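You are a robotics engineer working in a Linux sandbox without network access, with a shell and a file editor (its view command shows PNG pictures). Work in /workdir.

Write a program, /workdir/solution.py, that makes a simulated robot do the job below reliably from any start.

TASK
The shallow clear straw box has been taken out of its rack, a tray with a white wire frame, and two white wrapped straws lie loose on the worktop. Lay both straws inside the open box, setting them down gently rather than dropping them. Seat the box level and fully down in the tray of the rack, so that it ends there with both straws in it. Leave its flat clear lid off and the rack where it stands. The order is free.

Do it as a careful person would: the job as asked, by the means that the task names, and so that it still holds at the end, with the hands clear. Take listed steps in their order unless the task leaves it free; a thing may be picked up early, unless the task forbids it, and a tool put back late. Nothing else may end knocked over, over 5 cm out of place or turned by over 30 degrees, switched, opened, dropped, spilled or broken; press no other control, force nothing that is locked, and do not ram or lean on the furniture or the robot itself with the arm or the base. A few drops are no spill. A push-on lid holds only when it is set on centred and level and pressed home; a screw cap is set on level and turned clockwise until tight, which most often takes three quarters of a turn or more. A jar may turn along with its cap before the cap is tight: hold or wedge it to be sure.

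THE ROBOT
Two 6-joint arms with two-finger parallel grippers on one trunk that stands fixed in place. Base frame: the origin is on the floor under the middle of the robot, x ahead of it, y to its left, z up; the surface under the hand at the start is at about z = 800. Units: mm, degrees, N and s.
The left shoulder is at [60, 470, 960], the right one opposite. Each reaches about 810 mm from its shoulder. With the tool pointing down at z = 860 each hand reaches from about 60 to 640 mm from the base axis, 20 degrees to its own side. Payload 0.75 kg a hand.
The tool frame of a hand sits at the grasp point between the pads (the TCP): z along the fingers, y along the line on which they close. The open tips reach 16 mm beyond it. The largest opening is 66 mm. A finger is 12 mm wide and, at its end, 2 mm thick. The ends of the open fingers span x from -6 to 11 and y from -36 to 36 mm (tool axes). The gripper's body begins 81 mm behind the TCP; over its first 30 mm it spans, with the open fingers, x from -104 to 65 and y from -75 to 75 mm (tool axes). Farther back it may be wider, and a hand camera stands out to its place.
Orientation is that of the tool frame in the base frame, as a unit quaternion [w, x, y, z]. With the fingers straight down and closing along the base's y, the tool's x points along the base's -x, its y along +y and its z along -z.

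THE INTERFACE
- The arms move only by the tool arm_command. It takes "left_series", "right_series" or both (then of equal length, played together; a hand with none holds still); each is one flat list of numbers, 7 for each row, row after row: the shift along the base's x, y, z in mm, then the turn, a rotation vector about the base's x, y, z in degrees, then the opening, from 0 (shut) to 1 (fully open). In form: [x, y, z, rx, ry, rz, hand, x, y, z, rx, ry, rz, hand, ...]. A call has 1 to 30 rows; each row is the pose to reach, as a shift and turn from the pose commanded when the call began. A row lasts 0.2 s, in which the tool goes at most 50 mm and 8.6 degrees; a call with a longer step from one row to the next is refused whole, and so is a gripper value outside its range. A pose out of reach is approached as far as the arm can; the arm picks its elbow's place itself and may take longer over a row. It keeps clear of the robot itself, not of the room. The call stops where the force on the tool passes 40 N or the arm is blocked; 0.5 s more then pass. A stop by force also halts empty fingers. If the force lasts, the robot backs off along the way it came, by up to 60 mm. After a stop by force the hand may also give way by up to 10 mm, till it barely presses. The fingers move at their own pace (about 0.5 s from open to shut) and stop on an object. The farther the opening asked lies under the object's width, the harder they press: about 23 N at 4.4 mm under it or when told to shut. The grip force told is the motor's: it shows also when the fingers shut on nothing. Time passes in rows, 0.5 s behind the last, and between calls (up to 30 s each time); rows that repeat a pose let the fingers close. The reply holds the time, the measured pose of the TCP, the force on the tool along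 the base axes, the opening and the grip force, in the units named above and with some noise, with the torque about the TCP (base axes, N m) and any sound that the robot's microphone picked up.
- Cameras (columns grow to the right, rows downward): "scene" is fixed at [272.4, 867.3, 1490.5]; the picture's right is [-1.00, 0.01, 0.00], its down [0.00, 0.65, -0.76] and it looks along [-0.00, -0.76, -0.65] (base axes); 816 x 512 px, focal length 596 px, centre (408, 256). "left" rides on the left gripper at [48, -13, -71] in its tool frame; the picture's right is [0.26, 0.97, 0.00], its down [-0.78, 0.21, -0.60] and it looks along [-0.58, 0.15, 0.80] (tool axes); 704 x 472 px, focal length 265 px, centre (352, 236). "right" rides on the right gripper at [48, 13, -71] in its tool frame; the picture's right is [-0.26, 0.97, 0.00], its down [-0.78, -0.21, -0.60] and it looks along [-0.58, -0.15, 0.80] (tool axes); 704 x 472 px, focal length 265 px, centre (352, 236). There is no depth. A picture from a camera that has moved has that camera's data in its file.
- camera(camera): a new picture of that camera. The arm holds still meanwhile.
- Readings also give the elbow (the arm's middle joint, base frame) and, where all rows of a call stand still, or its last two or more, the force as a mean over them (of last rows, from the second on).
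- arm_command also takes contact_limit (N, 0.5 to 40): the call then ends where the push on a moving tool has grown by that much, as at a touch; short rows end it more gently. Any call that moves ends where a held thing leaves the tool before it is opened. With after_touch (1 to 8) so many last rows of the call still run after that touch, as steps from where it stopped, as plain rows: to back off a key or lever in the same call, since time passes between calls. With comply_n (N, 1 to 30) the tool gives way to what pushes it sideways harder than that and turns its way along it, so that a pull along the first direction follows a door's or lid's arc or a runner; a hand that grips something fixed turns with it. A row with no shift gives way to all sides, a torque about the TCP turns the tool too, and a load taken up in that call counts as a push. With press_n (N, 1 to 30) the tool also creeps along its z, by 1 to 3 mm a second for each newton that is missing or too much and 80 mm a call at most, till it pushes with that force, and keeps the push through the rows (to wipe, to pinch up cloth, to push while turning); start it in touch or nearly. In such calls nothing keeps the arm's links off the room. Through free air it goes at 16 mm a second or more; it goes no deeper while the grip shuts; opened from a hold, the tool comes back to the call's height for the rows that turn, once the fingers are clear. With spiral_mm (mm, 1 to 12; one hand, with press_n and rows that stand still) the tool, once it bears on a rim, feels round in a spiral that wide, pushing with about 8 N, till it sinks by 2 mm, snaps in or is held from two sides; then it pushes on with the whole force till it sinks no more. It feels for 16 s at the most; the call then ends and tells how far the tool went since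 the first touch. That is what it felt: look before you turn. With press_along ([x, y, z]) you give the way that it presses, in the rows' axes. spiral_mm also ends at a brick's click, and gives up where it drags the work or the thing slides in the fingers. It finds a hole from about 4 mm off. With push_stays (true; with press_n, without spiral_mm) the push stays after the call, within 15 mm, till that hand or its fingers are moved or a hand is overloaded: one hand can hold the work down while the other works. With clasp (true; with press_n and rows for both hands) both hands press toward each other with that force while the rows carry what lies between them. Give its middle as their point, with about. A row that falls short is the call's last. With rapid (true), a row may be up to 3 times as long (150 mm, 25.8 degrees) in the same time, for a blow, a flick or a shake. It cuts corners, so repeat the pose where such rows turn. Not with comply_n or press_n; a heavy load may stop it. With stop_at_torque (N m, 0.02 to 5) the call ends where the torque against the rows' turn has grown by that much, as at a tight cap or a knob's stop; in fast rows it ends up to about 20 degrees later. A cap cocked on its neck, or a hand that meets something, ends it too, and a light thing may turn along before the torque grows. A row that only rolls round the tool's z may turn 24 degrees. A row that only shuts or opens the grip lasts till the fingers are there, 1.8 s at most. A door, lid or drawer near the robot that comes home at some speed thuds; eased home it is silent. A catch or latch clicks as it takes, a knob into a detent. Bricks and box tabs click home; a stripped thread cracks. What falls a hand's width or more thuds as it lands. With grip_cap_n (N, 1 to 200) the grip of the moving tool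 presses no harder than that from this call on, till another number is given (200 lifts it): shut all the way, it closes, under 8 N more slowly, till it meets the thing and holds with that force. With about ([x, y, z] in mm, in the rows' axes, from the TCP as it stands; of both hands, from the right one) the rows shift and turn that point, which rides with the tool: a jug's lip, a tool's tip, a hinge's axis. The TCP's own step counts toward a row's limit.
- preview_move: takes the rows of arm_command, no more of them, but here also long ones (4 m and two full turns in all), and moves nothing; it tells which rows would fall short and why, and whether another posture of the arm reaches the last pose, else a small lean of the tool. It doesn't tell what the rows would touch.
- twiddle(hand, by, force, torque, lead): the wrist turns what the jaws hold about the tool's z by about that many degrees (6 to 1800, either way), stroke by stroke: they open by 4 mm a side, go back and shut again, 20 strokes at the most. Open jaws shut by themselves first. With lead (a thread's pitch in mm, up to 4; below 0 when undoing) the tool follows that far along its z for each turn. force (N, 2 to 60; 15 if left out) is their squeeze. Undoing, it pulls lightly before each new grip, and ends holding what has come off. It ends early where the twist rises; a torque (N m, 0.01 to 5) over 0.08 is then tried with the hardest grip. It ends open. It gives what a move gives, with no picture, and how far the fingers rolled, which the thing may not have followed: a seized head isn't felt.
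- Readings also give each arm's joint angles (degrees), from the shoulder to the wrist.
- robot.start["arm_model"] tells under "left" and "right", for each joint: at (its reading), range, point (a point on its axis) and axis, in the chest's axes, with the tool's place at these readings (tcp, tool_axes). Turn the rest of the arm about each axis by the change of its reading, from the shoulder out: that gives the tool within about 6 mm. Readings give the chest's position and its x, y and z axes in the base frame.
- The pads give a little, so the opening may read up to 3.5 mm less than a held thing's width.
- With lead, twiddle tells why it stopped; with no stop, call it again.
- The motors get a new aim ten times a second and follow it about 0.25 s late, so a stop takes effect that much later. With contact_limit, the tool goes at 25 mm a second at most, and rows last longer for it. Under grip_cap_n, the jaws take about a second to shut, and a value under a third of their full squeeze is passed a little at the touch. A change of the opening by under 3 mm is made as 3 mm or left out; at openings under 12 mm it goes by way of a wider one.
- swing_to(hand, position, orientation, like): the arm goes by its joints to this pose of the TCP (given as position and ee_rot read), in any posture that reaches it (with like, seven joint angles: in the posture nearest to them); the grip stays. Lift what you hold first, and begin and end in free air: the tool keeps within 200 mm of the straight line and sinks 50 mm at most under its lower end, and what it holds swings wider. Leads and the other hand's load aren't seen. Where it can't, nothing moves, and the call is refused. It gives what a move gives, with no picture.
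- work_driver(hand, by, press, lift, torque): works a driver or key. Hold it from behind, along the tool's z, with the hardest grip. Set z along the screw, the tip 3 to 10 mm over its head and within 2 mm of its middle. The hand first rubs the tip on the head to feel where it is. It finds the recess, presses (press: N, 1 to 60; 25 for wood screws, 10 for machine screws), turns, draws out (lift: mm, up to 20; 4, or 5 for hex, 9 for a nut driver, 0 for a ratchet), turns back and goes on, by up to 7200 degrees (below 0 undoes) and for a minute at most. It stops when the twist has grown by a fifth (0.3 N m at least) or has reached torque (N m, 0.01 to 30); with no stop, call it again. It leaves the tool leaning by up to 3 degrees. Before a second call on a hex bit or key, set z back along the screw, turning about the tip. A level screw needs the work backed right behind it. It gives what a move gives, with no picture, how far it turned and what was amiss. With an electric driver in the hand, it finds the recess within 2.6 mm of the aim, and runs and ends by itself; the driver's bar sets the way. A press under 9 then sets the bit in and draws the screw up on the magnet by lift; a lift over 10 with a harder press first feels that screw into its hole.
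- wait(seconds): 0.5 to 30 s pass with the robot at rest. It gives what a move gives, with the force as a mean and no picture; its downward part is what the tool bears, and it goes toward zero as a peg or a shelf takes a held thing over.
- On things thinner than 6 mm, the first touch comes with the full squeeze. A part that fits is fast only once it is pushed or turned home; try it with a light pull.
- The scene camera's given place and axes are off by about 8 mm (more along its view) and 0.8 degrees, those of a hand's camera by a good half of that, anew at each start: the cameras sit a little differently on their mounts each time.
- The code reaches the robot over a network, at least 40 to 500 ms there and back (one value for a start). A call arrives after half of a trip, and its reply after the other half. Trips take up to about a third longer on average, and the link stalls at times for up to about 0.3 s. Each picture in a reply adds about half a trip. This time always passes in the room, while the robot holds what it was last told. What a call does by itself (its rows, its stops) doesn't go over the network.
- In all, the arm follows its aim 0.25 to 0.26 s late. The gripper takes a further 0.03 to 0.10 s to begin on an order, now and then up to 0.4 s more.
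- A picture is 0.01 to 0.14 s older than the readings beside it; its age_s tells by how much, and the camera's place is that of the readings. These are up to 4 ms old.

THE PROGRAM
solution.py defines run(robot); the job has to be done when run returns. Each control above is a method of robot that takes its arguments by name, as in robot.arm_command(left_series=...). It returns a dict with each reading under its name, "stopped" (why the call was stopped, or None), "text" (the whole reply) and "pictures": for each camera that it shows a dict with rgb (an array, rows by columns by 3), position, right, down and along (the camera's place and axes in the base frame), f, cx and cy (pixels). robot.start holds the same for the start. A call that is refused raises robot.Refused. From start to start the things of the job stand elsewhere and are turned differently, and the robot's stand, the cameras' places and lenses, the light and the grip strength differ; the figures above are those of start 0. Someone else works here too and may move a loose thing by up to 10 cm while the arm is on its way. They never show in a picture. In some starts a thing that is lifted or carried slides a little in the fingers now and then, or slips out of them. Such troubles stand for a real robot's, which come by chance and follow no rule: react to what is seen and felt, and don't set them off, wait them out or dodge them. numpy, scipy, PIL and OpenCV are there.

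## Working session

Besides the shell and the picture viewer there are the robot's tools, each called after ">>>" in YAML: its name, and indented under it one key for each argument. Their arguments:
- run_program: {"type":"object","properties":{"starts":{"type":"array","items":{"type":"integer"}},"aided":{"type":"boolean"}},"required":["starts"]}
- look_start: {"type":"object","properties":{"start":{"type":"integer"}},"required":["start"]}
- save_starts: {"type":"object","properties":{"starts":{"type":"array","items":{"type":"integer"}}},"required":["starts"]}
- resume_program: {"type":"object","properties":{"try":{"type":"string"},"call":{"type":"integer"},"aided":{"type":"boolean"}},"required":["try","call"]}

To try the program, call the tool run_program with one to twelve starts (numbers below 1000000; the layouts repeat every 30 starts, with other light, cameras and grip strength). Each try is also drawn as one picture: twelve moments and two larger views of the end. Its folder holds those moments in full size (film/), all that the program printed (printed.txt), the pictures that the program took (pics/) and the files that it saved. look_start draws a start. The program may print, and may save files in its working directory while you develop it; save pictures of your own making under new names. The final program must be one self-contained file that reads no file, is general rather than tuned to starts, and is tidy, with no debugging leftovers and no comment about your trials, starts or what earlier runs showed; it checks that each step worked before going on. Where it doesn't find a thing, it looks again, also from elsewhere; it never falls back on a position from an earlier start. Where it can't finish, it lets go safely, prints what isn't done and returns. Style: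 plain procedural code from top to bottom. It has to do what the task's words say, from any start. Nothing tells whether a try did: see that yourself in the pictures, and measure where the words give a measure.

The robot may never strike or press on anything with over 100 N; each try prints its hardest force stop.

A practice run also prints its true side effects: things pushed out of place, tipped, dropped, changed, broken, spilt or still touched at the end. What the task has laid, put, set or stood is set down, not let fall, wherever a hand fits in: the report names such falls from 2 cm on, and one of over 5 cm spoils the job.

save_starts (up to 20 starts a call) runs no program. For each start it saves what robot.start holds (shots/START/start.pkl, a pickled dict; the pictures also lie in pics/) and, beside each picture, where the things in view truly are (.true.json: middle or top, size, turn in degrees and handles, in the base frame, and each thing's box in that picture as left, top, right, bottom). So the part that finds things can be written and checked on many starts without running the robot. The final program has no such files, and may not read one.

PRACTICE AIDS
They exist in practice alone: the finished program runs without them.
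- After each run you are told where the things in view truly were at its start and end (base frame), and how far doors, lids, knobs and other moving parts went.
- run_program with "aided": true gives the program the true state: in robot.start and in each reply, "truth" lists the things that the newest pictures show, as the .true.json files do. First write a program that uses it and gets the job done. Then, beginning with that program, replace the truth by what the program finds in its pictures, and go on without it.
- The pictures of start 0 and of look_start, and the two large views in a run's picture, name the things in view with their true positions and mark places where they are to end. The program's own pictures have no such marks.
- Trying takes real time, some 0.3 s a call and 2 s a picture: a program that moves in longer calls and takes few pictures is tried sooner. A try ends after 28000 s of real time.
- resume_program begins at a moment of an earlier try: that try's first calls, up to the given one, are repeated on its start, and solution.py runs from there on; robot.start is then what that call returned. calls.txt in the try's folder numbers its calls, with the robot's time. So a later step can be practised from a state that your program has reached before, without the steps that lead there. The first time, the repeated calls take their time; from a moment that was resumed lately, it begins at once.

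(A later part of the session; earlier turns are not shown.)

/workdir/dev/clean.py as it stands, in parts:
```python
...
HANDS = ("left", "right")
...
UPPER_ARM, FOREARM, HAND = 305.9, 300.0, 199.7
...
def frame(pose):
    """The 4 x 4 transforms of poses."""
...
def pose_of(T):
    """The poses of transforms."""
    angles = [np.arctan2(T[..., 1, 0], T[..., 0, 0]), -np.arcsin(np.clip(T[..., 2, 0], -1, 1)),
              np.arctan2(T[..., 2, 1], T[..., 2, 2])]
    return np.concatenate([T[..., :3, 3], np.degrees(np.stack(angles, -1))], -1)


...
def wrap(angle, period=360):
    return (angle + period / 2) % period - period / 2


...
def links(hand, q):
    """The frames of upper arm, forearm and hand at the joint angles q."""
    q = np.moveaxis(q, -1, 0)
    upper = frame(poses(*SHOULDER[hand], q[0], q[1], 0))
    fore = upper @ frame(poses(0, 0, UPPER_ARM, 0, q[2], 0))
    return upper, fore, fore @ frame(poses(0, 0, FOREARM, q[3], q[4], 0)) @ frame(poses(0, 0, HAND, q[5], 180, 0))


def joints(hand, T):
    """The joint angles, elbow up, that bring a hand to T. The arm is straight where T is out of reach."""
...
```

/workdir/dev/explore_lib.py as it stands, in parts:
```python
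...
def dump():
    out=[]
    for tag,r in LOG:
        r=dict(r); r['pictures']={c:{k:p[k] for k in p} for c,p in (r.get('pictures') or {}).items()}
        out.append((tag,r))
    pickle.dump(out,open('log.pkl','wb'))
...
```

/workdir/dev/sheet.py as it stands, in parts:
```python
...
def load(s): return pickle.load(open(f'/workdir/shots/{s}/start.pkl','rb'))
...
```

```bash
cd /workdir && head -12 runs/024_start0/trace.txt | cut -c1-220; cat > /tmp/a.py <<'E'
import sys; sys.path.insert(0,'/workdir/dev')
from lk import *
S=pickle.load(open('/workdir/runs/024_start0/sent.pkl','rb'))
for r in S[:6]:
    print(r['hand'],'q0',r['q0'],'c0',r['c0'],'-> cmd',r['commands'][-1],'q',r['q'],len(r['commands']),r['stopped'])
r=S[3]
for c in r['commands']: print(c,pose_of(links('right',c)[2]))
st=pickle.load(open('/workdir/shots/0/start.pkl','rb'))
print(st['arm_model']['right'])
E
python /tmp/a.py
```

```text
#1 move l [ 273.3  307.5 1134.4   -0.1    0.5    0.3] err [ 1.1  0.9 -0.5 -0.  -0.  -0. ]  F [0.4, 1.3, -3.2] op 66.0 0.0 t 2.6
#2 move r [ 327.   -55.  1071.     0.1    0.1   -0.1] err [12.  18.9 -7.1 -0.   0.9 -1.3]  F [2.6, 5.1, -4.9] op 66.0 0.1 t 5.6
#3 move l [ 230.  400. 1090.  -55.  -15.    0.] err [-1.1  0.5  1.7  0.  -0.2 -0.6]  F [3.1, 1.3, 0.4] op 66.0 0.1 t 9.3
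   ! move Setback('the right arm was stopped: stopped in row 25 (right hand): the arm was blocked; the commanded pose is now the measured one')
#5 move r [ 230. -400. 1090.   55.  -15.    0.] err [268.2 187.7   4.4  -2.5  11.3   4.7]  F [-8.4, -5.4, -6.0] op 66.0 0.0 t 17.3
#8 LOOK 0 ['scene', 'left', 'right'] hunt ['rack', 'box', 'first straw', 'second straw'] 18.5s
     rack   slr [ 442.2  -74.2  800.3 -100.2    0.1    0. ]  316 316 315 75 43 62 334 333 333 ERR [-0.8  0.8  0.3 -0.2  0. ]
     box    slr [450.5 151.6 799.7   1.8   0.5   0.2]  164 164 164 75 164 164 ERR [ 0.6  0.5 -0.3 -1.2  0. ]
     first  slr [272.5 241.3 800.1 121.7  -0.   -0. ]  104 104 86 104 104 104 ERR [ 1.5  1.3  0.1 -0.3  0. ]
     second sl- [441.1 387.2 799.9  11.3  -0.    0.1]  86 86 86 86 86 86 ERR [ 2.1  0.1 -0.1  0.3  0. ]
CHOOSE first straw ('1.7', 'left', array([  0. ,  -3. ,  15.7, -90. ,  -0. ,   0. ]), array([436.5, 151.1, 803.8, 161.8,  -0.5,  -0.1])) 1.2s
#9 move l [271.9 236.4 946.9  51.6   7.6   0. ] err [-5.4 -0.2 -3.5 -0.3 -1.4  0.4]  F [-1.7, 2.2, -2.1] op 66.0 0.1 t 43.4
left q0 [-37.3   5.3  71.3  -0.  104.  -37.2] c0 [-37.3   5.3  71.3  -0.  104.  -37.2] -> cmd [-37.3  -4.1  80.8  -0.  103.9 -37.2] q [-37.   -4.1  80.9  -0.  103.8 -36.9] 10 None
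right q0 [ 57.2  61.7   4.5   0.  113.9  57.1] c0 [ 57.3  62.4   3.6  -0.1 114.5  57.1] -> cmd [ 57.2  42.4  31.2   0.  106.6  57.1] q [ 57.2  55.    9.8   0.1 116.9  57.2] 11 None
left q0 [-37.   -4.   80.8  -0.1 103.9 -36.9] c0 [-37.3  -4.1  80.8  -0.  103.9 -37.2] -> cmd [-11.4 -29.7 108.6 -10.3  90.1  42.6] q [-10.2 -29.7 108.4 -11.1  90.8  43.7] 15 None
right q0 [ 57.2  55.    9.4   0.1 117.2  57.1] c0 [ 57.2  42.4  31.2   0.  106.6  57.1] -> cmd [ 11.2 -42.2 130.1  10.2  79.7 -42.9] q [ 28.2  51.1  10.8   6.5 116.5 -21.5] 25 stopped in row 25 (right hand): the arm was blocked; the commanded pose is now the measured one
right q0 [ 28.2  51.1  10.8   6.5 116.5 -21.5] c0 [ 28.2  38.6  32.2   6.4 106.1 -21.5] -> cmd [ 11.2 -42.2 130.1  10.2  79.7 -42.9] q [ 28.2  51.1  10.9   6.5 116.4 -21.5] 22 None
left q0 [-10.3 -29.6 108.3 -11.2  90.9  43.6] c0 [-11.4 -29.7 108.6 -10.3  90.1  42.6] -> cmd [-44.4   7.8 105.6  -6.7  68.6 -92.1] q [-44.7   7.8 106.1  -6.   68.9 -92.8] 23 None
[ 56.7  35.2  42.8   0.  101.2  55. ] [ 319.   -75.  1072.9    1.8   -0.4    0.7]
[56.  27.8 55.7  0.1 95.8 51. ] [ 307.7 -102.6 1064.7    5.    -0.4    0.6]
[55.2 22.3 64.8  0.1 92.3 47. ] [ 298.2 -127.2 1058.4    8.2   -0.3    0.4]
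[54.3 17.5 72.3  0.1 89.8 42.9] [ 289.5 -150.3 1053.    11.4   -0.2    0.3]
[53.3 13.3 78.7  0.  87.8 38.8] [ 281.3 -172.4 1048.    14.6   -0.2    0.2]
[52.3  9.3 84.3 -0.  86.3 34.5] [ 273.4 -193.8 1043.3   17.8   -0.1    0. ]
[51.2  5.5 89.4 -0.1 85.1 30.2] [ 265.8 -214.6 1038.9   21.     0.    -0.1]
[50.   1.9 94.1 -0.3 84.2 25.8] [ 258.5 -234.9 1034.6   24.2    0.1   -0.3]
[48.7 -1.6 98.4 -0.4 83.6 21.3] [ 251.3 -254.6 1030.5   27.4    0.2   -0.5]
[ 47.2  -4.9 102.3  -0.5  83.2  16.6] [ 244.2 -273.7 1026.5   30.7    0.4   -0.7]
[ 45.6  -8.2 106.   -0.7  83.   11.8] [ 237.3 -292.4 1022.6   33.9    0.6   -0.8]
[ 43.8 -11.5 109.4  -0.9  82.9   6.8] [ 230.5 -310.7 1018.8   37.1    0.7   -1. ]
[ 41.8 -14.6 112.5  -1.1  83.2   1.6] [ 223.5 -328.8 1015.1   40.4    1.1   -1.1]
[ 39.6 -17.7 115.4  -1.4  83.8  -3.8] [ 216.4 -346.8 1011.6   43.6    1.6   -1.3]
[ 37.1 -20.8 118.1  -1.7  84.2  -9.5] [ 210.1 -363.7 1008.2   46.8    1.8   -1.4]
[ 34.3 -23.7 120.5  -2.   84.7 -15.6] [ 204.  -380.2 1005.    50.1    2.    -1.5]
[ 30.3 -28.6 123.7  -0.8  82.6 -21.1] [ 199.7 -391.6 1002.2   51.5   -1.8   -1.5]
[ 24.2 -34.6 127.2   2.   80.  -27.6] [ 195.7 -401.4 1000.3   51.6   -7.5   -1.6]
[ 15.6 -40.  130.1   6.4  78.2 -36.3] [ 192.4 -410.1  999.3   51.5  -13.2   -1.7]
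[ 14.7 -40.  128.6   6.7  80.9 -39.9] [ 189.2 -412.4 1006.9   54.3  -12.4   -1.6]
[ 12.8 -41.4 129.8   8.7  80.1 -41.7] [ 187.4 -410.6 1004.5   54.   -14.4   -1.2]
[ 11.  -42.6 130.4  10.3  79.5 -43. ] [ 187.3 -409.3 1004.8   53.5  -16.3   -1. ]
[ 11.  -42.6 130.4  10.3  79.5 -43. ] [ 187.3 -409.3 1004.8   53.5  -16.3   -1. ]
[ 11.  -42.6 130.4  10.3  79.5 -43. ] [ 187.3 -409.3 1004.8   53.5  -16.3   -1. ]
[ 11.2 -42.2 130.1  10.2  79.7 -42.9] [ 187.9 -409.2 1005.9   53.4  -16.1   -0.9]
{'at': [57.24, 53.19, 0.0, 10.76, 0.03, 116.59, 57.14], 'range': [[-175.0, 175.0], [-104.0, 70.0], [0.0, 0.0], [2.0, 178.0], [-175.0, 175.0], [-105.0, 126.0], [-175.0, 175.0]], 'point': [[60.0, -470.0, -48.1], [60.0, -470.0, 0.0], [60.0, -470.0, 0.0], [209.3, -238.0, 132.1], [306.5, -86.9, 219.9], [355.1, -11.3, 263.8], [354.5, -12.1, 159.0]], 'axis': [[0.0, 0.0, 1.0], [-0.841, 0.5411, 0.0], [0.0, 0.0, 0.0], [-0.841, 0.5411, 0.0], [0.4862, 0.7556, 0.439], [-0.8411, 0.5409, 0.0005], [-0.0056, -0.0078, -1.0]], 'slides': [False, False, False, False, False, False, False], 'tcp': [354.1, -12.9, 64.0], 'tool_axes': [[-1.0, -0.0012, 0.0049], [-0.0013, 1.0, -0.0078], [-0.0049, -0.0078, -1.0]]}
```

View /workdir/runs/024_start0/film.png

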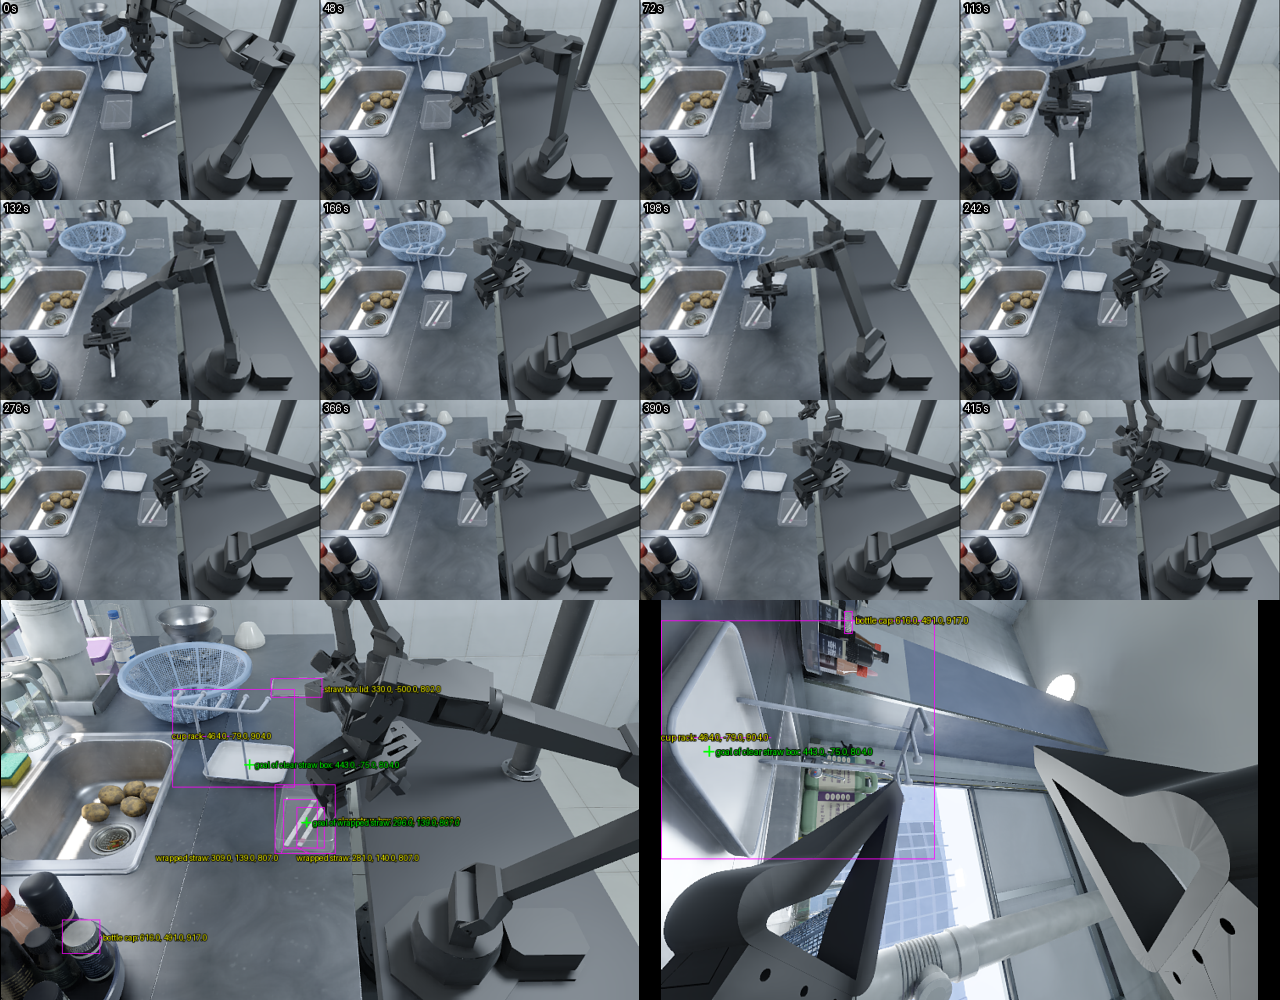

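```bash
cd /workdir && cat > /tmp/a.py <<'E'
import sys; sys.path.insert(0,'/workdir/dev')
from lk import *
for i in range(40):
    st=pickle.load(open('/workdir/shots/%d/start.pkl'%i,'rb'))
    print(i,*[(np.array(st[h+'_position']).round().tolist(),np.array(st[h+'_joint angles'])[[0,1,3,5]].round().tolist()) for h in HANDS])
print(st.keys()); print(st['right_joint angles'],st['right_position'],st['right_ee_rot'])
E
python /tmp/a.py
```

```text
0 ([313.0, 277.0, 1134.0], [37.0, -6.0, 82.0, 104.0]) ([354.0, -13.0, 1024.0], [57.0, 53.0, 11.0, 117.0])
1 ([336.0, 112.0, 1026.0], [52.0, 19.0, 71.0, 91.0]) ([372.0, -190.0, 1026.0], [42.0, 12.0, 80.0, 88.0])
2 ([300.0, 189.0, 1094.0], [50.0, 3.0, 80.0, 98.0]) ([286.0, -52.0, 1088.0], [62.0, 27.0, 46.0, 108.0])
3 ([392.0, 244.0, 1050.0], [34.0, 9.0, 81.0, 91.0]) ([284.0, -61.0, 1088.0], [61.0, 25.0, 50.0, 106.0])
4 ([301.0, 187.0, 1089.0], [50.0, 3.0, 80.0, 97.0]) ([323.0, -144.0, 1026.0], [51.0, 12.0, 81.0, 88.0])
5 ([279.0, 82.0, 1070.0], [61.0, 18.0, 63.0, 99.0]) ([305.0, -181.0, 1124.0], [50.0, 6.0, 71.0, 104.0])
6 ([286.0, 210.0, 1116.0], [49.0, -2.0, 81.0, 101.0]) ([288.0, -37.0, 1082.0], [62.0, 32.0, 39.0, 110.0])
7 ([294.0, 198.0, 1129.0], [49.0, 2.0, 74.0, 104.0]) ([346.0, -73.0, 1025.0], [54.0, 28.0, 57.0, 96.0])
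8 ([341.0, 244.0, 1105.0], [39.0, 1.0, 80.0, 100.0]) ([286.0, -51.0, 1061.0], [62.0, 26.0, 54.0, 102.0])
9 ([313.0, 168.0, 1086.0], [50.0, 8.0, 76.0, 98.0]) ([342.0, -93.0, 1025.0], [53.0, 23.0, 64.0, 93.0])
10 ([351.0, 228.0, 1061.0], [40.0, 4.0, 85.0, 92.0]) ([283.0, -66.0, 1094.0], [61.0, 24.0, 50.0, 107.0])
11 ([338.0, 246.0, 1059.0], [39.0, -0.0, 90.0, 90.0]) ([345.0, -78.0, 1025.0], [54.0, 27.0, 58.0, 95.0])
12 ([275.0, 223.0, 1149.0], [49.0, -3.0, 77.0, 107.0]) ([288.0, -27.0, 1068.0], [63.0, 34.0, 39.0, 108.0])
13 ([320.0, 270.0, 1118.0], [38.0, -5.0, 84.0, 101.0]) ([346.0, -71.0, 1026.0], [54.0, 28.0, 56.0, 96.0])
14 ([295.0, 197.0, 1097.0], [49.0, 1.0, 82.0, 98.0]) ([286.0, -49.0, 1055.0], [62.0, 26.0, 54.0, 101.0])
15 ([272.0, 99.0, 1078.0], [60.0, 14.0, 67.0, 99.0]) ([303.0, -184.0, 1126.0], [50.0, 5.0, 71.0, 105.0])
16 ([310.0, 174.0, 1098.0], [50.0, 6.0, 74.0, 100.0]) ([286.0, -47.0, 1076.0], [62.0, 28.0, 47.0, 106.0])
17 ([424.0, 336.0, 1076.0], [20.0, 6.0, 80.0, 95.0]) ([282.0, -64.0, 1069.0], [61.0, 22.0, 57.0, 101.0])
18 ([367.0, 201.0, 1026.0], [41.0, 10.0, 84.0, 87.0]) ([286.0, -47.0, 1071.0], [62.0, 28.0, 48.0, 105.0])
19 ([317.0, 158.0, 1026.0], [50.0, 9.0, 85.0, 87.0]) ([348.0, -63.0, 1025.0], [55.0, 30.0, 52.0, 98.0])
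20 ([357.0, 220.0, 1056.0], [40.0, 6.0, 83.0, 91.0]) ([337.0, -107.0, 1025.0], [53.0, 20.0, 69.0, 92.0])
21 ([363.0, 257.0, 1079.0], [35.0, 3.0, 83.0, 95.0]) ([274.0, -97.0, 1096.0], [60.0, 16.0, 62.0, 103.0])
22 ([318.0, 157.0, 1060.0], [50.0, 9.0, 78.0, 93.0]) ([341.0, -94.0, 1025.0], [53.0, 23.0, 64.0, 93.0])
23 ([354.0, 223.0, 1074.0], [40.0, 6.0, 81.0, 95.0]) ([347.0, -68.0, 1025.0], [54.0, 29.0, 55.0, 97.0])
24 ([308.0, 176.0, 1064.0], [50.0, 5.0, 83.0, 92.0]) ([340.0, -99.0, 1025.0], [53.0, 22.0, 66.0, 92.0])
25 ([284.0, 212.0, 1127.0], [49.0, -2.0, 79.0, 103.0]) ([354.0, -23.0, 1025.0], [57.0, 44.0, 29.0, 108.0])
26 ([339.0, 365.0, 1068.0], [21.0, -11.0, 101.0, 91.0]) ([352.0, -33.0, 1024.0], [56.0, 40.0, 37.0, 105.0])
27 ([325.0, 264.0, 1121.0], [38.0, -3.0, 82.0, 102.0]) ([345.0, -78.0, 1025.0], [54.0, 27.0, 59.0, 95.0])
28 ([348.0, 348.0, 1129.0], [23.0, -7.0, 85.0, 103.0]) ([289.0, -20.0, 1051.0], [63.0, 34.0, 41.0, 106.0])
29 ([332.0, 320.0, 1137.0], [29.0, -7.0, 84.0, 104.0]) ([353.0, -29.0, 1024.0], [56.0, 41.0, 34.0, 106.0])
30 ([314.0, 276.0, 1102.0], [37.0, -7.0, 90.0, 98.0]) ([353.0, -31.0, 1024.0], [56.0, 41.0, 35.0, 105.0])
31 ([337.0, 109.0, 1026.0], [52.0, 20.0, 70.0, 91.0]) ([362.0, -209.0, 1051.0], [41.0, 8.0, 82.0, 91.0])
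32 ([288.0, 207.0, 1108.0], [49.0, -1.0, 82.0, 100.0]) ([340.0, -101.0, 1026.0], [53.0, 22.0, 67.0, 92.0])
33 ([283.0, 214.0, 1154.0], [49.0, -1.0, 72.0, 109.0]) ([280.0, -76.0, 1094.0], [61.0, 21.0, 55.0, 105.0])
34 ([301.0, 187.0, 1113.0], [50.0, 4.0, 75.0, 102.0]) ([334.0, -118.0, 1026.0], [52.0, 18.0, 73.0, 90.0])
35 ([275.0, 93.0, 1064.0], [60.0, 16.0, 69.0, 97.0]) ([388.0, -236.0, 1027.0], [36.0, 9.0, 85.0, 87.0])
36 ([333.0, 254.0, 1118.0], [38.0, -1.0, 80.0, 101.0]) ([340.0, -101.0, 1024.0], [53.0, 22.0, 67.0, 92.0])
37 ([358.0, 216.0, 1027.0], [40.0, 7.0, 88.0, 86.0]) ([285.0, -50.0, 1078.0], [62.0, 27.0, 48.0, 106.0])
38 ([370.0, 261.0, 1068.0], [34.0, 3.0, 85.0, 93.0]) ([287.0, -42.0, 1087.0], [62.0, 31.0, 40.0, 110.0])
39 ([280.0, 218.0, 1154.0], [49.0, -2.0, 74.0, 108.0]) ([279.0, -80.0, 1080.0], [61.0, 19.0, 60.0, 102.0])
dict_keys(['stopped', 'text', 'clock', 'left_position', 'left_ee_rot', 'left_ft_force', 'left_wrist_torque', 'left_opening', 'left_grasp_force', 'left_joint angles', 'left_elbow', 'right_position', 'right_ee_rot', 'right_ft_force', 'right_wrist_torque', 'right_opening', 'right_grasp_force', 'right_joint angles', 'right_elbow', 'chest position', 'chest axes', 'pictures', 'arm_model'])
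[60.7, 19.2, 0.0, 60.0, -0.1, 101.5, 60.8] [278.9, -80.0, 1080.0] [-0.002, 0.001, 1.0, -0.006]
```

```bash
cd /workdir && sed -n '99,160p' runs/024_start19/trace.txt | cut -c1-190
```

```text
#70 LOOK 10 ['scene', 'left', 'right'] hunt ['rack', 'box', 'first straw', 'second straw'] 8.6s
     rack   slr [ 308.8 -218.3  799.9  153.2   -0.7    0.2]  t348/1.0 328 328 328 -19 -4 329 329 329 ERR [-1.1 -0.3 -0.1  0.2  0. ]
     box    slr [321.4   6.5 800.   87.6   0.   -0.8]  t119/1.0 101 39 39 ERR [-2.8 -0.5 -0.   0.6  0. ]
     first  s-- [321.1  22.1 803.2 107.9   0.1   0.2] box t38/1.0 21 23 23 ERR [-1.9  0.1 -0.8 -0.1  0. ]
     second s-- [320.9  -7.8 803.6 108.6   0.    0. ] box t38/1.0 29 28 22 ERR [-2.1 -0.8 -0.4  0.6  0. ]
   route r least 0.33 0.9s
CHOOSE box ('2.5', 'right', array([-58.7,   3. ,  35. ,  90. ,  -0. ,   0. ]), array([ 306.2, -217. ,  803.9,  -26.8,    0.7,   -0.2])) 1.0s
#71 move r [ 359.6  -48.  1004.9  177.6    0.8    0. ] err [-10.9   7.5  -2.1   0.6   0.3   2.3]  F [-4.5, -5.6, -2.7] op 65.9 0.1 t 189.4
#73 LOOK 11 ['right', 'scene'] hunt ['box'] 1.6s
     rack   s-r [ 310.1 -219.7  800.1  152.9   -0.7    0.2]  t226/1.0 ERR [ 0.2 -1.7  0.1 -0.1  0. ]
     box    s-r [322.9   5.6 800.   86.9   0.1  -0.7]  t135/1.0 142 142 135 127 126 79 ERR [-1.4 -1.3 -0.  -0.1  0. ]
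     first  s-r [322.3  21.2 802.8 107.2   0.1   0.2] box t77/1.0 ERR [-0.6 -0.7 -1.2 -0.8  0. ]
     second s-r [322.   -8.8 803.3 108.    0.    0.2] box t61/1.0 ERR [-1.  -1.8 -0.7 -0.   0. ]
#74 move r [316.3 -52.8 873.  176.9   0.7   0.1] err [-4.7 -9.4 -0.2  0.1 -0.2 -0. ]  F [2.6, 3.7, 1.3] op 65.9 0.1 t 196.1
#76 LOOK 12 ['right', 'scene'] hunt ['box'] 1.5s
     rack   s-- [ 310.1 -219.7  800.2  152.9   -0.6    0.2]  t207/1.0 ERR [ 0.1 -1.7  0.2 -0.1  0. ]
     box    s-r [323.4   5.4 799.9  87.    0.1  -0.7]  t91/0.8 91 90 42 92 92 36 ERR [-0.8 -1.6 -0.1  0.   0. ]
     first  s-r [323.1  20.9 802.8 107.3   0.    0.2] box t60/1.0 ERR [ 0.1 -1.1 -1.2 -0.7  0. ]
     second s-r [323.   -9.  803.3 108.    0.    0.3] box t53/1.0 ERR [-0.  -2.  -0.7 -0.   0. ]
#77 fingers r 28 -> 27.9 0.0 [310.4 -61.9 873.4 177.3   1.1   0. ]
#78 move r [317.  -53.  857.8 177.    0.7   0.1] err [ 0.2 -1.   2.2  0.2  0.1  0. ]  F [-0.4, -1.1, 0.2] op 27.9 0.1 t 202.4
#79 move r [317.  -53.  857.8 177.    0.7   0.1] err [-0.8  0.1 -0.3 -0.5 -0.   0. ]  F [-0.3, 1.1, 0.5] op 27.9 0.1 t 204.6
#80 move r [317.  -53.  835.  177.    0.7   0.1] err [ 1.1  1.1  0.5  0.2  0.1 -0.3]  F [4.9, 6.4, 1.4] op 27.9 0.0 t 207.0
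#81 fingers r 0 -> 2.1 33.6 [318.  -52.  835.5 177.1   0.9  -0.1]
#82 move r [318.  -52.  855.5 177.1   0.9  -0.1] err [-1.9 -3.1 -8.3 -0.  -0.5  1. ]  F [-2.7, -5.0, -5.6] op 2.1 33.0 t 211.7
   route r least 0.33 0.8s
#84 move r [ 256.6 -189.8  866.3   63.     0.3    0.3] err [ 0.3  3.3  7.9  0.4 -3.3  1.1]  F [5.9, 9.7, -3.1] op 2.1 32.7 t 222.0
#85 move r [ 256.6 -189.8  866.3   63.     0.3    0.3] err [-1.  -1.9  2.8  0.2 -0.2 -0.2]  F [-6.0, -9.0, -3.9] op 2.1 32.8 t 224.2
#86 move r [ 256.6 -189.8  866.3   63.     0.3    0.3] err [ 0.  -0.1 -0.5 -0.5  0.2 -0.2]  F [-6.3, -7.6, -3.3] op 2.1 32.9 t 226.2
#87 move l [ 407.3  -62.7  961.1 -101.4  -43.9    0. ] err [-12.7  -6.7 -13.    0.9   1.4  -2.1]  F [-9.6, 8.9, -2.3] op 65.5 0.0 t 232.9
#90 LOOK 13 ['right', 'left', 'scene'] hunt ['rack'] 3.7s
     rack   --- [ 309.9 -219.5  800.2  152.9   -0.6    0.2]  t-29/0.9 13 -1 11 36 1 14 ERR [ 43.  194.5   0.2 -17.1   0. ]
     box    --- [ 306.9 -218.5  816.1  -28.9    3.4   -0.9] right t22/0.5 ERR [ 2.  -3.7  5.1 -1.9  4. ]
     first  sl- [ 320.9 -225.1  818.2   -8.4    3.1    1.2] box t51/1.0 ERR [5.  3.9 5.2 0.6 4. ]
     second sl- [ 294.7 -211.8  820.1   -8.3    3.1    1. ] box t66/1.0 ERR [5.9 2.1 5.1 1.7 4. ]
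#91 move r [ 255.1 -190.5  876.6   64.1   -0.5   -2.3] err [ 1.6  0.3 -3.7 -0.2  0.3  0.3]  F [5.6, 7.4, -2.2] op 2.1 33.2 t 240.4
#92 move r [ 255.1 -190.5  876.6   64.1   -0.5   -2.3] err [ 0.4  0.5  0.7  0.2 -0.1 -0.2]  F [2.0, 1.1, -4.1] op 2.1 33.3 t 242.4
#95 LOOK 14 ['right', 'left', 'scene'] hunt [] 3.3s
     rack   --- [ 310.1 -219.6  800.2  153.    -0.6    0.2]  t-39/0.8 2 -3 7 -15 ERR [ 43.2 194.4   0.2 -17.    0. ]
     box    sl- [ 305.5 -218.5  828.9  -25.     0.4   -0.7] right t44/0.6 ERR [-0.3 -4.4  2.9  0.   4. ]
     first  sl- [ 321.  -224.6  831.7   -4.9    0.3    0.5] box t57/0.9 ERR [4.  3.4 2.7 2.1 4. ]
     second sl- [ 293.8 -212.8  832.1   -5.     0.3    0.1] box t61/0.9 ERR [3.8 0.2 3.1 3.  4. ]
#96 move r [ 257.2 -188.4  878.5   62.4   -1.3   -2.4] err [-0.9 -1.  -0.6 -0.   0.1  0.1]  F [2.0, 2.5, -3.4] op 2.1 33.4 t 249.2
#97 move r [ 257.2 -188.4  862.5   62.4   -1.3   -2.4] err [-0.2  0.4  4.3 -0.3 -0.5  0.1]  F [-2.9, -5.9, -0.7] op 2.1 33.2 t 251.4
#98 move r [ 257.2 -188.4  862.5   62.4   -1.3   -2.4] err [-0.1  0.3 -0.4  0.5 -0.2  0.1]  F [-5.0, -5.6, -2.7] op 2.1 33.4 t 253.4
#99 move r [ 257.2 -188.4  851.5   62.4   -1.3   -2.4] err [ 0.5  1.3  2.6 -0.  -0.4  0. ] touch F [1.7, 3.7, 3.9] op 2.1 32.6 t 255.8
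#100 move r [ 257.2 -188.4  848.9   62.4   -1.3   -2.4] err [ 0.8  0.9  2.1 -0.  -0.5 -0. ] touch F [0.1, 1.3, 4.5] op 2.1 33.1 t 258.1
#102 fingers r 16 -> 16.2 0.0 [ 258.3 -187.5  851.    62.4   -1.8   -2.3]
#103 move r [ 258.3 -187.5  871.3   62.4   -1.8   -2.3] err [-0.2 -1.2 -3.6 -0.   0.5 -0.1]  F [3.7, 5.5, -3.0] op 16.2 0.0 t 263.0
#104 move r [ 255.  -192.1 1011.1   15.6   -0.4    0. ] err [ 3.   1.7  0.5 -1.  -1.3 -0.5]  F [-0.9, -0.3, -3.2] op 16.2 0.1 t 268.0
#105 fingers r 66.0 -> 65.9 0.0 [ 258.1 -190.3 1012.1   14.6   -1.7   -0.4]
#107 LOOK 15 ['right', 'scene'] hunt ['box'] 3.8s
     rack   --- [ 310.6 -219.6  800.2  153.    -0.6    0.2]  t-31/0.9 34 40 19 29 19 -4 ERR [ 43.7 194.4   0.2 -17.    0. ]
     box    s-r [ 307.5 -216.6  802.2  -28.6    1.    -1.8]  t96/0.8 72 90 91 9 0 41 ERR [-0.9 -2.2  2.2 -1.6  0. ]
     first  s-r [ 321.4 -222.9  804.7   -8.8    1.2   -0.4] box t39/1.0 ERR [2.5 6.1 0.7 0.2 0. ]
     second s-- [ 295.5 -209.9  805.8   -8.9    1.2   -0.9] box t28/1.0 ERR [3.5 3.1 1.8 1.1 0. ]
#108 move l [ 230.  400. 1090.  -55.  -15.    0.] err [-0.5  0.5  4.7 -0.7 -2.   0.8]  F [0.2, 1.5, -4.3] op 65.5 0.1 t 281.0
#109 move r [ 230. -400. 1090.   55.  -15.    0.] err [ 3.3 -2.2  5.9 -0.3  0.1  1.3]  F [0.3, 2.2, -3.5] op 65.9 0.1 t 286.1
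#112 LOOK 16 ['scene', 'left', 'right'] hunt ['rack', 'box', 'first straw', 'second straw'] 8.0s
     rack   --- [ 310.6 -219.5  800.2  153.    -0.6    0.2]  t-22/0.9 -10 9 3 6 21 ERR [ 43.7 194.5   0.2 -17.    0. ]
     box    s-r [ 308.1 -216.9  802.1  -28.1    0.9   -1.7]  t87/0.7 44 32 74 43 36 3 ERR [-0.3 -2.5  2.1 -1.1  0. ]
     first  s-r [ 321.6 -222.8  804.8   -9.     1.2   -0.3] box t40/0.9 44 41 37 38 41 32 ERR [2.6 6.2 0.8 0.  0. ]
```

View /workdir/runs/024_start19/film.png

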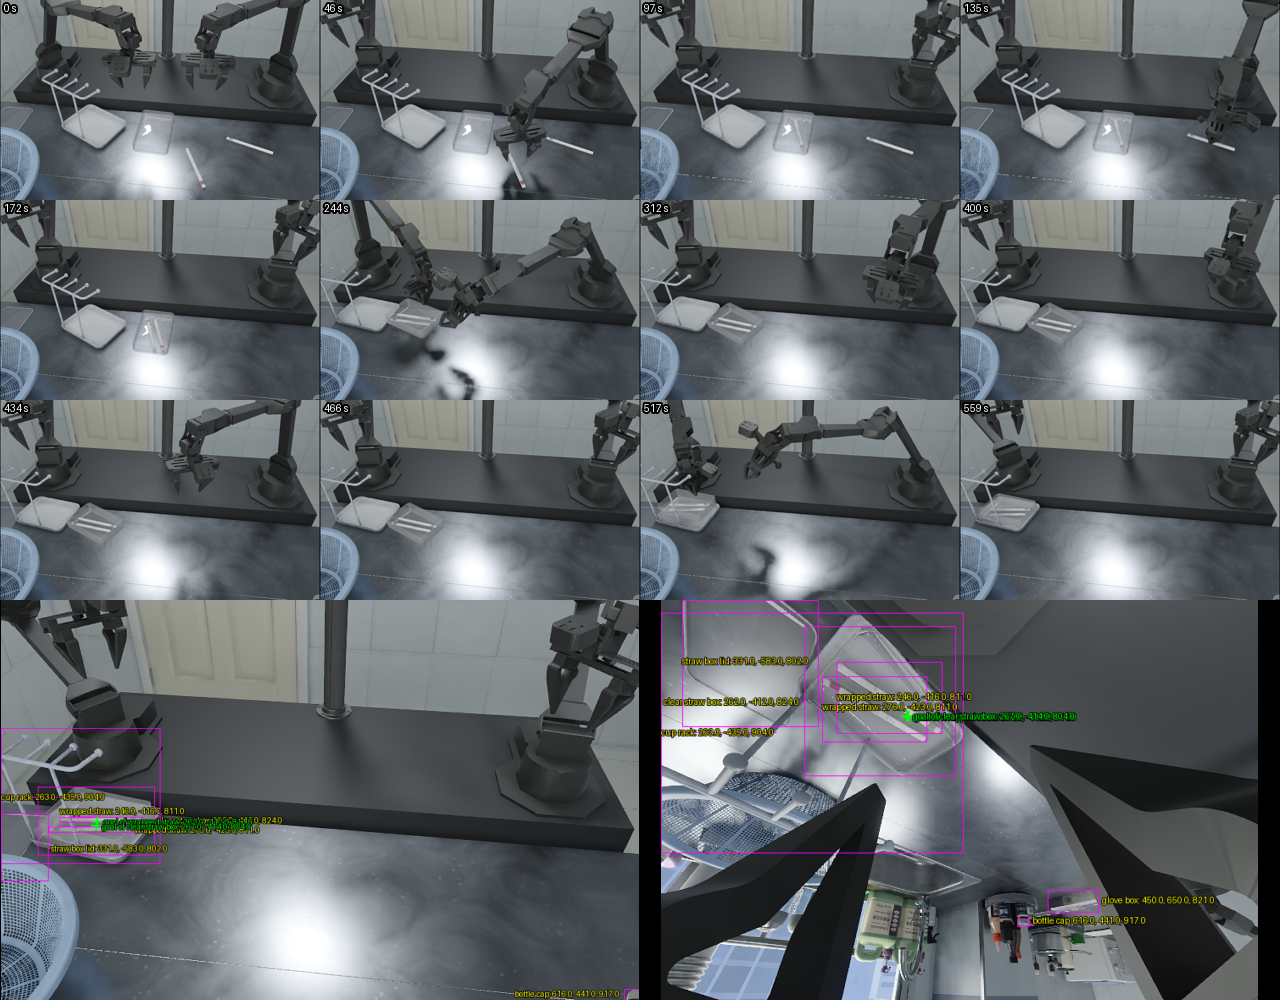

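```bash
cd /workdir && cat > dev/sg.py <<'E'
import sys; sys.path.insert(0,'/workdir/dev')
from lk import *
np.set_printoptions(precision=3)
def grav(q):
    a=np.radians(q[1]);b=np.radians(q[1]+q[2])
    up,fo,h=links('left',q)
    # torque about joint axes of unit masses at: elbow, wrist, tcp
    pts=[fo[:3,3],h[:3,3]+HAND*h[:3,2],h[:3,3]+100*h[:3,2]]
    ax=[np.array([0,0,1.]),up[:3,1],up[:3,1],fo[:3,2],(fo@frame([0,0,0,q[3],0,0]))[:3,1],-h[:3,2]]
    org=[up[:3,3],up[:3,3],fo[:3,3],fo[:3,3],pts[1],pts[1]]
    return np.array([[np.cross(p-o,[0,0,-1.])@a for p in pts] for a,o in zip(ax,org)])/1000
def data(runs):
    D=[]
    for r in runs:
        for rec in pickle.load(open(r+'/sent.pkl','rb')):
            c=rec['commands']
            if len(c)<6 or rec['stopped'] or rec['z1']<850 or np.abs(c[-1]-rec['q']).max()>5: continue
            lead=c[-2];back=c[max(-len(c),-9)]
            d=np.zeros(6)
            for j in range(6):
                seq=np.r_[rec['c0'][j],c[:-3,j]];st=np.diff(seq)
                # last monotone run
                sg=np.sign(st[np.abs(st)>1e-3][-1]) if (np.abs(st)>1e-3).any() else 0
                k=len(st)
                while k>0 and st[k-1]*sg>=-1e-3:k-=1
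                run=abs(seq[-1]-seq[k])
                if run>[1,4,2.5,1,1.5,1][j]: d[j]=sg
            D.append(dict(run=r,hand=rec['hand'],q=rec['q'],e=lead-rec['q'],d=d,g=grav(rec['q']),held='box' in rec['held'] and rec['held']['box']==rec['hand'],v=(c[-4]-c[-6])/2))
    return D
if __name__=='__main__':
    runs=[r for r in sorted(glob.glob('/workdir/runs/*')) if int(r.split('/')[-1][:3])>=int(sys.argv[1]) and glob.glob(r+'/sent.pkl')]
    D=data(runs);print(len(D))
    for j in range(6):
        R=[x for x in D if x['d'][j]]
        def feat(x):
            g={0:0,1:x['g'][1]@[0.3,0.4,0.5],2:x['g'][2,1:]@[.4,.5],3:x['g'][3,2],4:x['g'][4,2],5:0}[j]
            return [1,g,x['d'][j],x['d'][j]*abs(g)]
        X=np.array([feat(x) for x in R]);y=np.array([x['e'][j] for x in R])
        w=np.linalg.lstsq(X,y,rcond=None)[0];print('joint',j,len(R),w,'rms %.3f'%np.std(y-X@w))
        if j in(1,2,4,0):
          for key in sorted({(x['run'],x['hand']) for x in R}):
            m=np.array([(x['run'],x['hand'])==key for x in R])
            if m.sum()>7:
                w2=np.linalg.lstsq(np.vstack([X[m],.03*np.eye(4)]),np.r_[y[m],.03*w],rcond=None)[0];print('    ',key[0][-10:],key[1][0],m.sum(),w2,'rms %.3f'%np.std(y[m]-X[m]@w2))
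E
python dev/sg.py 22
```

```text
440
joint 0 274 [-0.486  0.    -0.405  0.   ] rms 0.961
     22_start15 l 40 [-0.707  0.    -0.465  0.   ] rms 0.958
     23_start15 l 10 [-0.892  0.    -0.702  0.   ] rms 0.604
     23_start15 r 10 [ 0.41   0.    -0.159  0.   ] rms 0.798
     024_start0 l 15 [-0.393  0.    -0.228  0.   ] rms 0.468
     24_start19 l 34 [-0.756  0.    -0.4    0.   ] rms 0.684
     24_start19 r 15 [ 1.183  0.    -0.273  0.   ] rms 0.525
     024_start2 l 29 [-0.874  0.    -0.048  0.   ] rms 0.371
     24_start22 l 37 [-0.976  0.    -0.416  0.   ] rms 0.654
     24_start22 r 14 [ 0.534  0.    -0.206  0.   ] rms 0.673
     024_start3 l 37 [-0.463  0.    -0.49   0.   ] rms 0.611
     024_start7 l 26 [-0.698  0.    -0.389  0.   ] rms 0.838
joint 1 353 [ 0.277 -2.02   1.002  0.1  ] rms 0.614
     22_start15 l 54 [-0.862  0.625 -0.028  2.467] rms 0.220
     23_start15 l 11 [ 0.368 -2.985  0.914  1.294] rms 0.512
     23_start15 r 13 [-0.094 -1.704  0.681 -0.206] rms 0.426
     024_start0 l 19 [ 0.352 -2.623  0.531  1.263] rms 0.282
     24_start19 l 37 [ 0.255 -2.535  1.039  0.175] rms 0.456
     24_start19 r 15 [ 0.889 -2.606  1.582 -2.078] rms 0.790
     024_start2 l 53 [ 0.478 -2.761  0.824 -0.365] rms 0.211
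     24_start22 l 40 [-0.542 -0.307  0.519  1.717] rms 0.445
     24_start22 r 16 [-0.167 -3.346  1.419 -1.451] rms 0.734
     024_start3 l 55 [ 0.329 -0.311  1.255 -0.427] rms 0.281
     024_start7 l 30 [ 0.286 -1.729  0.903  0.941] rms 0.800
joint 2 328 [-2.236 10.49  -0.847  5.744] rms 1.017
     22_start15 l 38 [-1.586 10.839  1.604 -5.124] rms 0.244
     23_start15 l 12 [-0.345  3.827 -1.311  6.783] rms 1.053
     23_start15 r 12 [ -9.557  39.082   6.244 -22.628] rms 0.566
     024_start0 l 18 [-2.772 10.833  0.568 -0.375] rms 0.325
     24_start19 l 32 [-3.51  15.989 -1.023  5.977] rms 0.899
     24_start19 r 15 [-0.939  8.146 -2.962 14.396] rms 0.543
     024_start2 l 51 [-1.201  5.792  0.172  1.169] rms 0.410
     24_start22 l 40 [-0.669  3.907 -4.009 18.305] rms 0.969
     24_start22 r 18 [  5.612 -15.899   4.132 -13.55 ] rms 1.053
     024_start3 l 51 [-4.467 18.185  0.421  0.645] rms 0.612
     024_start7 l 32 [  2.684 -11.019  -3.404  14.557] rms 1.779
joint 3 292 [ 0.593 -3.375  0.044 -4.955] rms 1.233
joint 4 374 [ -1.063 -34.946   0.367   6.188] rms 1.153
     22_start15 l 54 [ -2.104 -32.81   -0.294  51.783] rms 0.396
     23_start15 l 13 [ -1.181 -58.53    0.398 -12.714] rms 1.030
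     23_start15 r 13 [ -1.391 -63.761   0.119  33.736] rms 0.789
     024_start0 l 20 [ -0.562 -19.161   0.07   10.632] rms 0.381
     24_start19 l 38 [ -1.244 -28.244   0.535   2.528] rms 0.944
     24_start19 r 21 [ -2.001 -36.255   0.537  -0.778] rms 0.968
     024_start2 l 53 [-0.806 -7.406  0.375  1.142] rms 0.853
     24_start22 l 40 [ -0.574 -44.007   0.401 -15.158] rms 0.993
     24_start22 r 19 [ -2.254  14.691   0.802 -12.304] rms 0.688
     024_start3 l 56 [ -0.365 -58.127   0.344   2.403] rms 0.549
     024_start7 l 36 [ -1.043  44.078   0.566 -28.868] rms 1.541
joint 5 330 [-0.642  0.     0.014  0.   ] rms 1.274
```

```bash
cd /workdir && cat > dev/sg2.py <<'E'
import sys; sys.path.insert(0,'/workdir/dev')
from lk import *
from sg import grav
from scipy.optimize import least_squares
np.set_printoptions(precision=2)
def data(runs):
    D=[]
    for r in runs:
        seg={'left':0,'right':0}
        for rec in pickle.load(open(r+'/sent.pkl','rb')):
            c=rec['commands'];h=rec['hand']
            if rec['stopped'] or np.abs(c[-1]-rec['q']).max()>6: seg[h]+=1;continue
            if len(c)<6 or rec['z1']<850 or seg[h]: continue
            d=np.zeros(6)
            for j in range(6):
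                seq=np.r_[rec['c0'][j],c[:-3,j]];st=np.diff(seq)
                sg=np.sign(st[np.abs(st)>1e-3][-1]) if (np.abs(st)>1e-3).any() else 0
                k=len(st)
                while k>0 and st[k-1]*sg>=-1e-3:k-=1
                if abs(seq[-1]-seq[k])>[1,4,2.5,1,1.5,1][j]: d[j]=sg
            D.append(dict(key=(r[-11:],h),hand=h,q=rec['q'],c=c[-2],d=d,g=grav(rec['q']),held=rec['held'].get('box')==h,v=(c[-4]-c[-6])/2,n=len(c)))
    return D
runs=[r for r in sorted(glob.glob('/workdir/runs/*')) if int(r.split('/')[-1][:3])>=int(sys.argv[1]) and glob.glob(r+'/sent.pkl')]
D=data(runs);keys=sorted({x['key'] for x in D});keys=[k for k in keys if sum(x['key']==k for x in D)>7]
RES={}
for key in keys:
    R=[x for x in D if x['key']==key];h=key[1]
    q=np.array([x['q'] for x in R]);c=np.array([x['c'] for x in R]);d=np.array([x['d'] for x in R]);G=np.array([x['g'] for x in R])
    g=np.stack([0*q[:,0],G[:,1]@[.3,.4,.5],G[:,2,1:]@[.4,.5],G[:,3,2]*.5,G[:,4,2]*.5,0*q[:,0]],1)
    T=links(h,c)[2]
    def err(p):
        U=T@frame([0,0,0,*p[3:6]]);U[:,:3,3]+=p[:3];return wrap(joints(h,U)-q)
    def res(p):
        return np.r_[((err(p)-g*p[6:12]-d*(p[12:18]+np.abs(g)*p[18:24]))*(d!=0)).ravel(),p[:6]*[.01,.01,.01,.1,.1,.1],.03*p[6:]]
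    p=least_squares(res,np.zeros(24),loss='soft_l1',f_scale=.2).x
    r=res(p)[:-24].reshape(-1,6)
    print(key,len(R),'off',p[:6],'\n    sag',p[6:12],'fr',p[12:18],'load',p[18:24],'rms',np.sqrt((r**2).sum(0)/(d!=0).sum(0)))
    RES[key]=(q,err(p),d,g,r,R)
pickle.dump(RES,open('/workdir/dev/e1.pkl','wb'))
E
python dev/sg2.py 22
```

```text
('/024_start0', 'left') 27 off [-0.4   0.94  3.73  0.05 -0.59 -0.4 ] 
    sag [-0.   -2.86 -0.98 -1.99  3.44  0.  ] fr [0.12 0.21 0.82 0.13 0.16 0.13] load [-0.    1.83 -1.65  1.99 -0.53  0.  ] rms [0.06 0.17 0.16 0.08 0.17 0.13]
('/024_start2', 'left') 11 off [-0.6   0.55  6.3  -0.05 -0.64 -0.74] 
    sag [-0.   -2.71 -1.67 -0.83 -1.33 -0.  ] fr [0.16 0.09 0.34 0.13 0.18 0.08] load [-0.    2.05  0.07  0.81 -1.53  0.  ] rms [0.2  0.12 0.14 0.12 0.13 0.26]
('/024_start3', 'left') 57 off [-0.39  0.37  7.28 -0.01 -0.85 -0.69] 
    sag [ 0.   -2.78 -1.52 -8.85 -1.18 -0.  ] fr [0.14 0.47 0.31 0.09 0.22 0.16] load [-0.    1.63  0.64  1.95 -0.24  0.  ] rms [0.13 0.1  0.13 0.1  0.17 0.19]
('/024_start7', 'left') 14 off [-1.25  0.84  5.8   0.11 -0.56 -0.87] 
    sag [ 0.   -2.45 -1.43 -1.45  2.27  0.  ] fr [ 0.16  0.57 -0.35  0.17  0.18  0.16] load [-0.    1.04  2.95  1.39  1.46  0.  ] rms [0.15 0.09 0.14 0.08 0.13 0.21]
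('022_start15', 'left') 54 off [-0.56  1.12  9.07  0.04 -0.71 -1.04] 
    sag [-0.   -2.92 -1.66 -6.   -1.87  0.  ] fr [0.11 0.37 0.91 0.14 0.24 0.16] load [ 0.    1.57 -1.99  0.36 -1.24  0.  ] rms [0.15 0.1  0.11 0.15 0.14 0.22]
('023_start15', 'left') 17 off [-0.2   0.85  8.2   0.04 -0.72 -1.06] 
    sag [-0.   -2.79 -1.54 -5.45 -1.26 -0.  ] fr [0.08 0.31 0.17 0.16 0.17 0.21] load [-0.    1.77  1.21  1.41 -1.95  0.  ] rms [0.07 0.04 0.09 0.09 0.14 0.1 ]
('023_start15', 'right') 21 off [-1.44 -0.91  6.9   0.   -0.71  0.76] 
    sag [-0.   -3.   -0.99 -7.69  0.52 -0.  ] fr [0.19 0.43 1.22 0.14 0.18 0.08] load [ 0.    1.56 -3.31  1.32  4.49  0.  ] rms [0.13 0.09 0.13 0.12 0.19 0.13]
('024_start19', 'left') 41 off [-0.1   0.13  7.52  0.05 -0.72 -0.87] 
    sag [ 0.   -2.88 -1.29 -4.67 -2.61  0.  ] fr [ 0.1   0.32 -0.6   0.16  0.2   0.16] load [ 0.    1.67  3.6   4.04 -2.07  0.  ] rms [0.21 0.15 0.17 0.13 0.17 0.22]
('024_start19', 'right') 35 off [ 0.28 -0.02 11.36  0.01 -0.82  1.22] 
    sag [ 0.   -2.41 -2.15 -5.17 -4.7   0.  ] fr [0.12 0.35 0.12 0.17 0.2  0.14] load [-0.    1.6   1.75  3.49 -0.58  0.  ] rms [0.2  0.1  0.16 0.16 0.13 0.23]
('024_start22', 'left') 50 off [ 0.67  0.77  7.97  0.16 -0.8  -0.83] 
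    sag [ 0.   -2.7  -2.06 -9.81 -5.72  0.  ] fr [0.16 0.47 0.56 0.16 0.26 0.15] load [ 0.    1.5  -0.4   0.85 -4.16  0.  ] rms [0.22 0.25 0.34 0.14 0.24 0.29]
```

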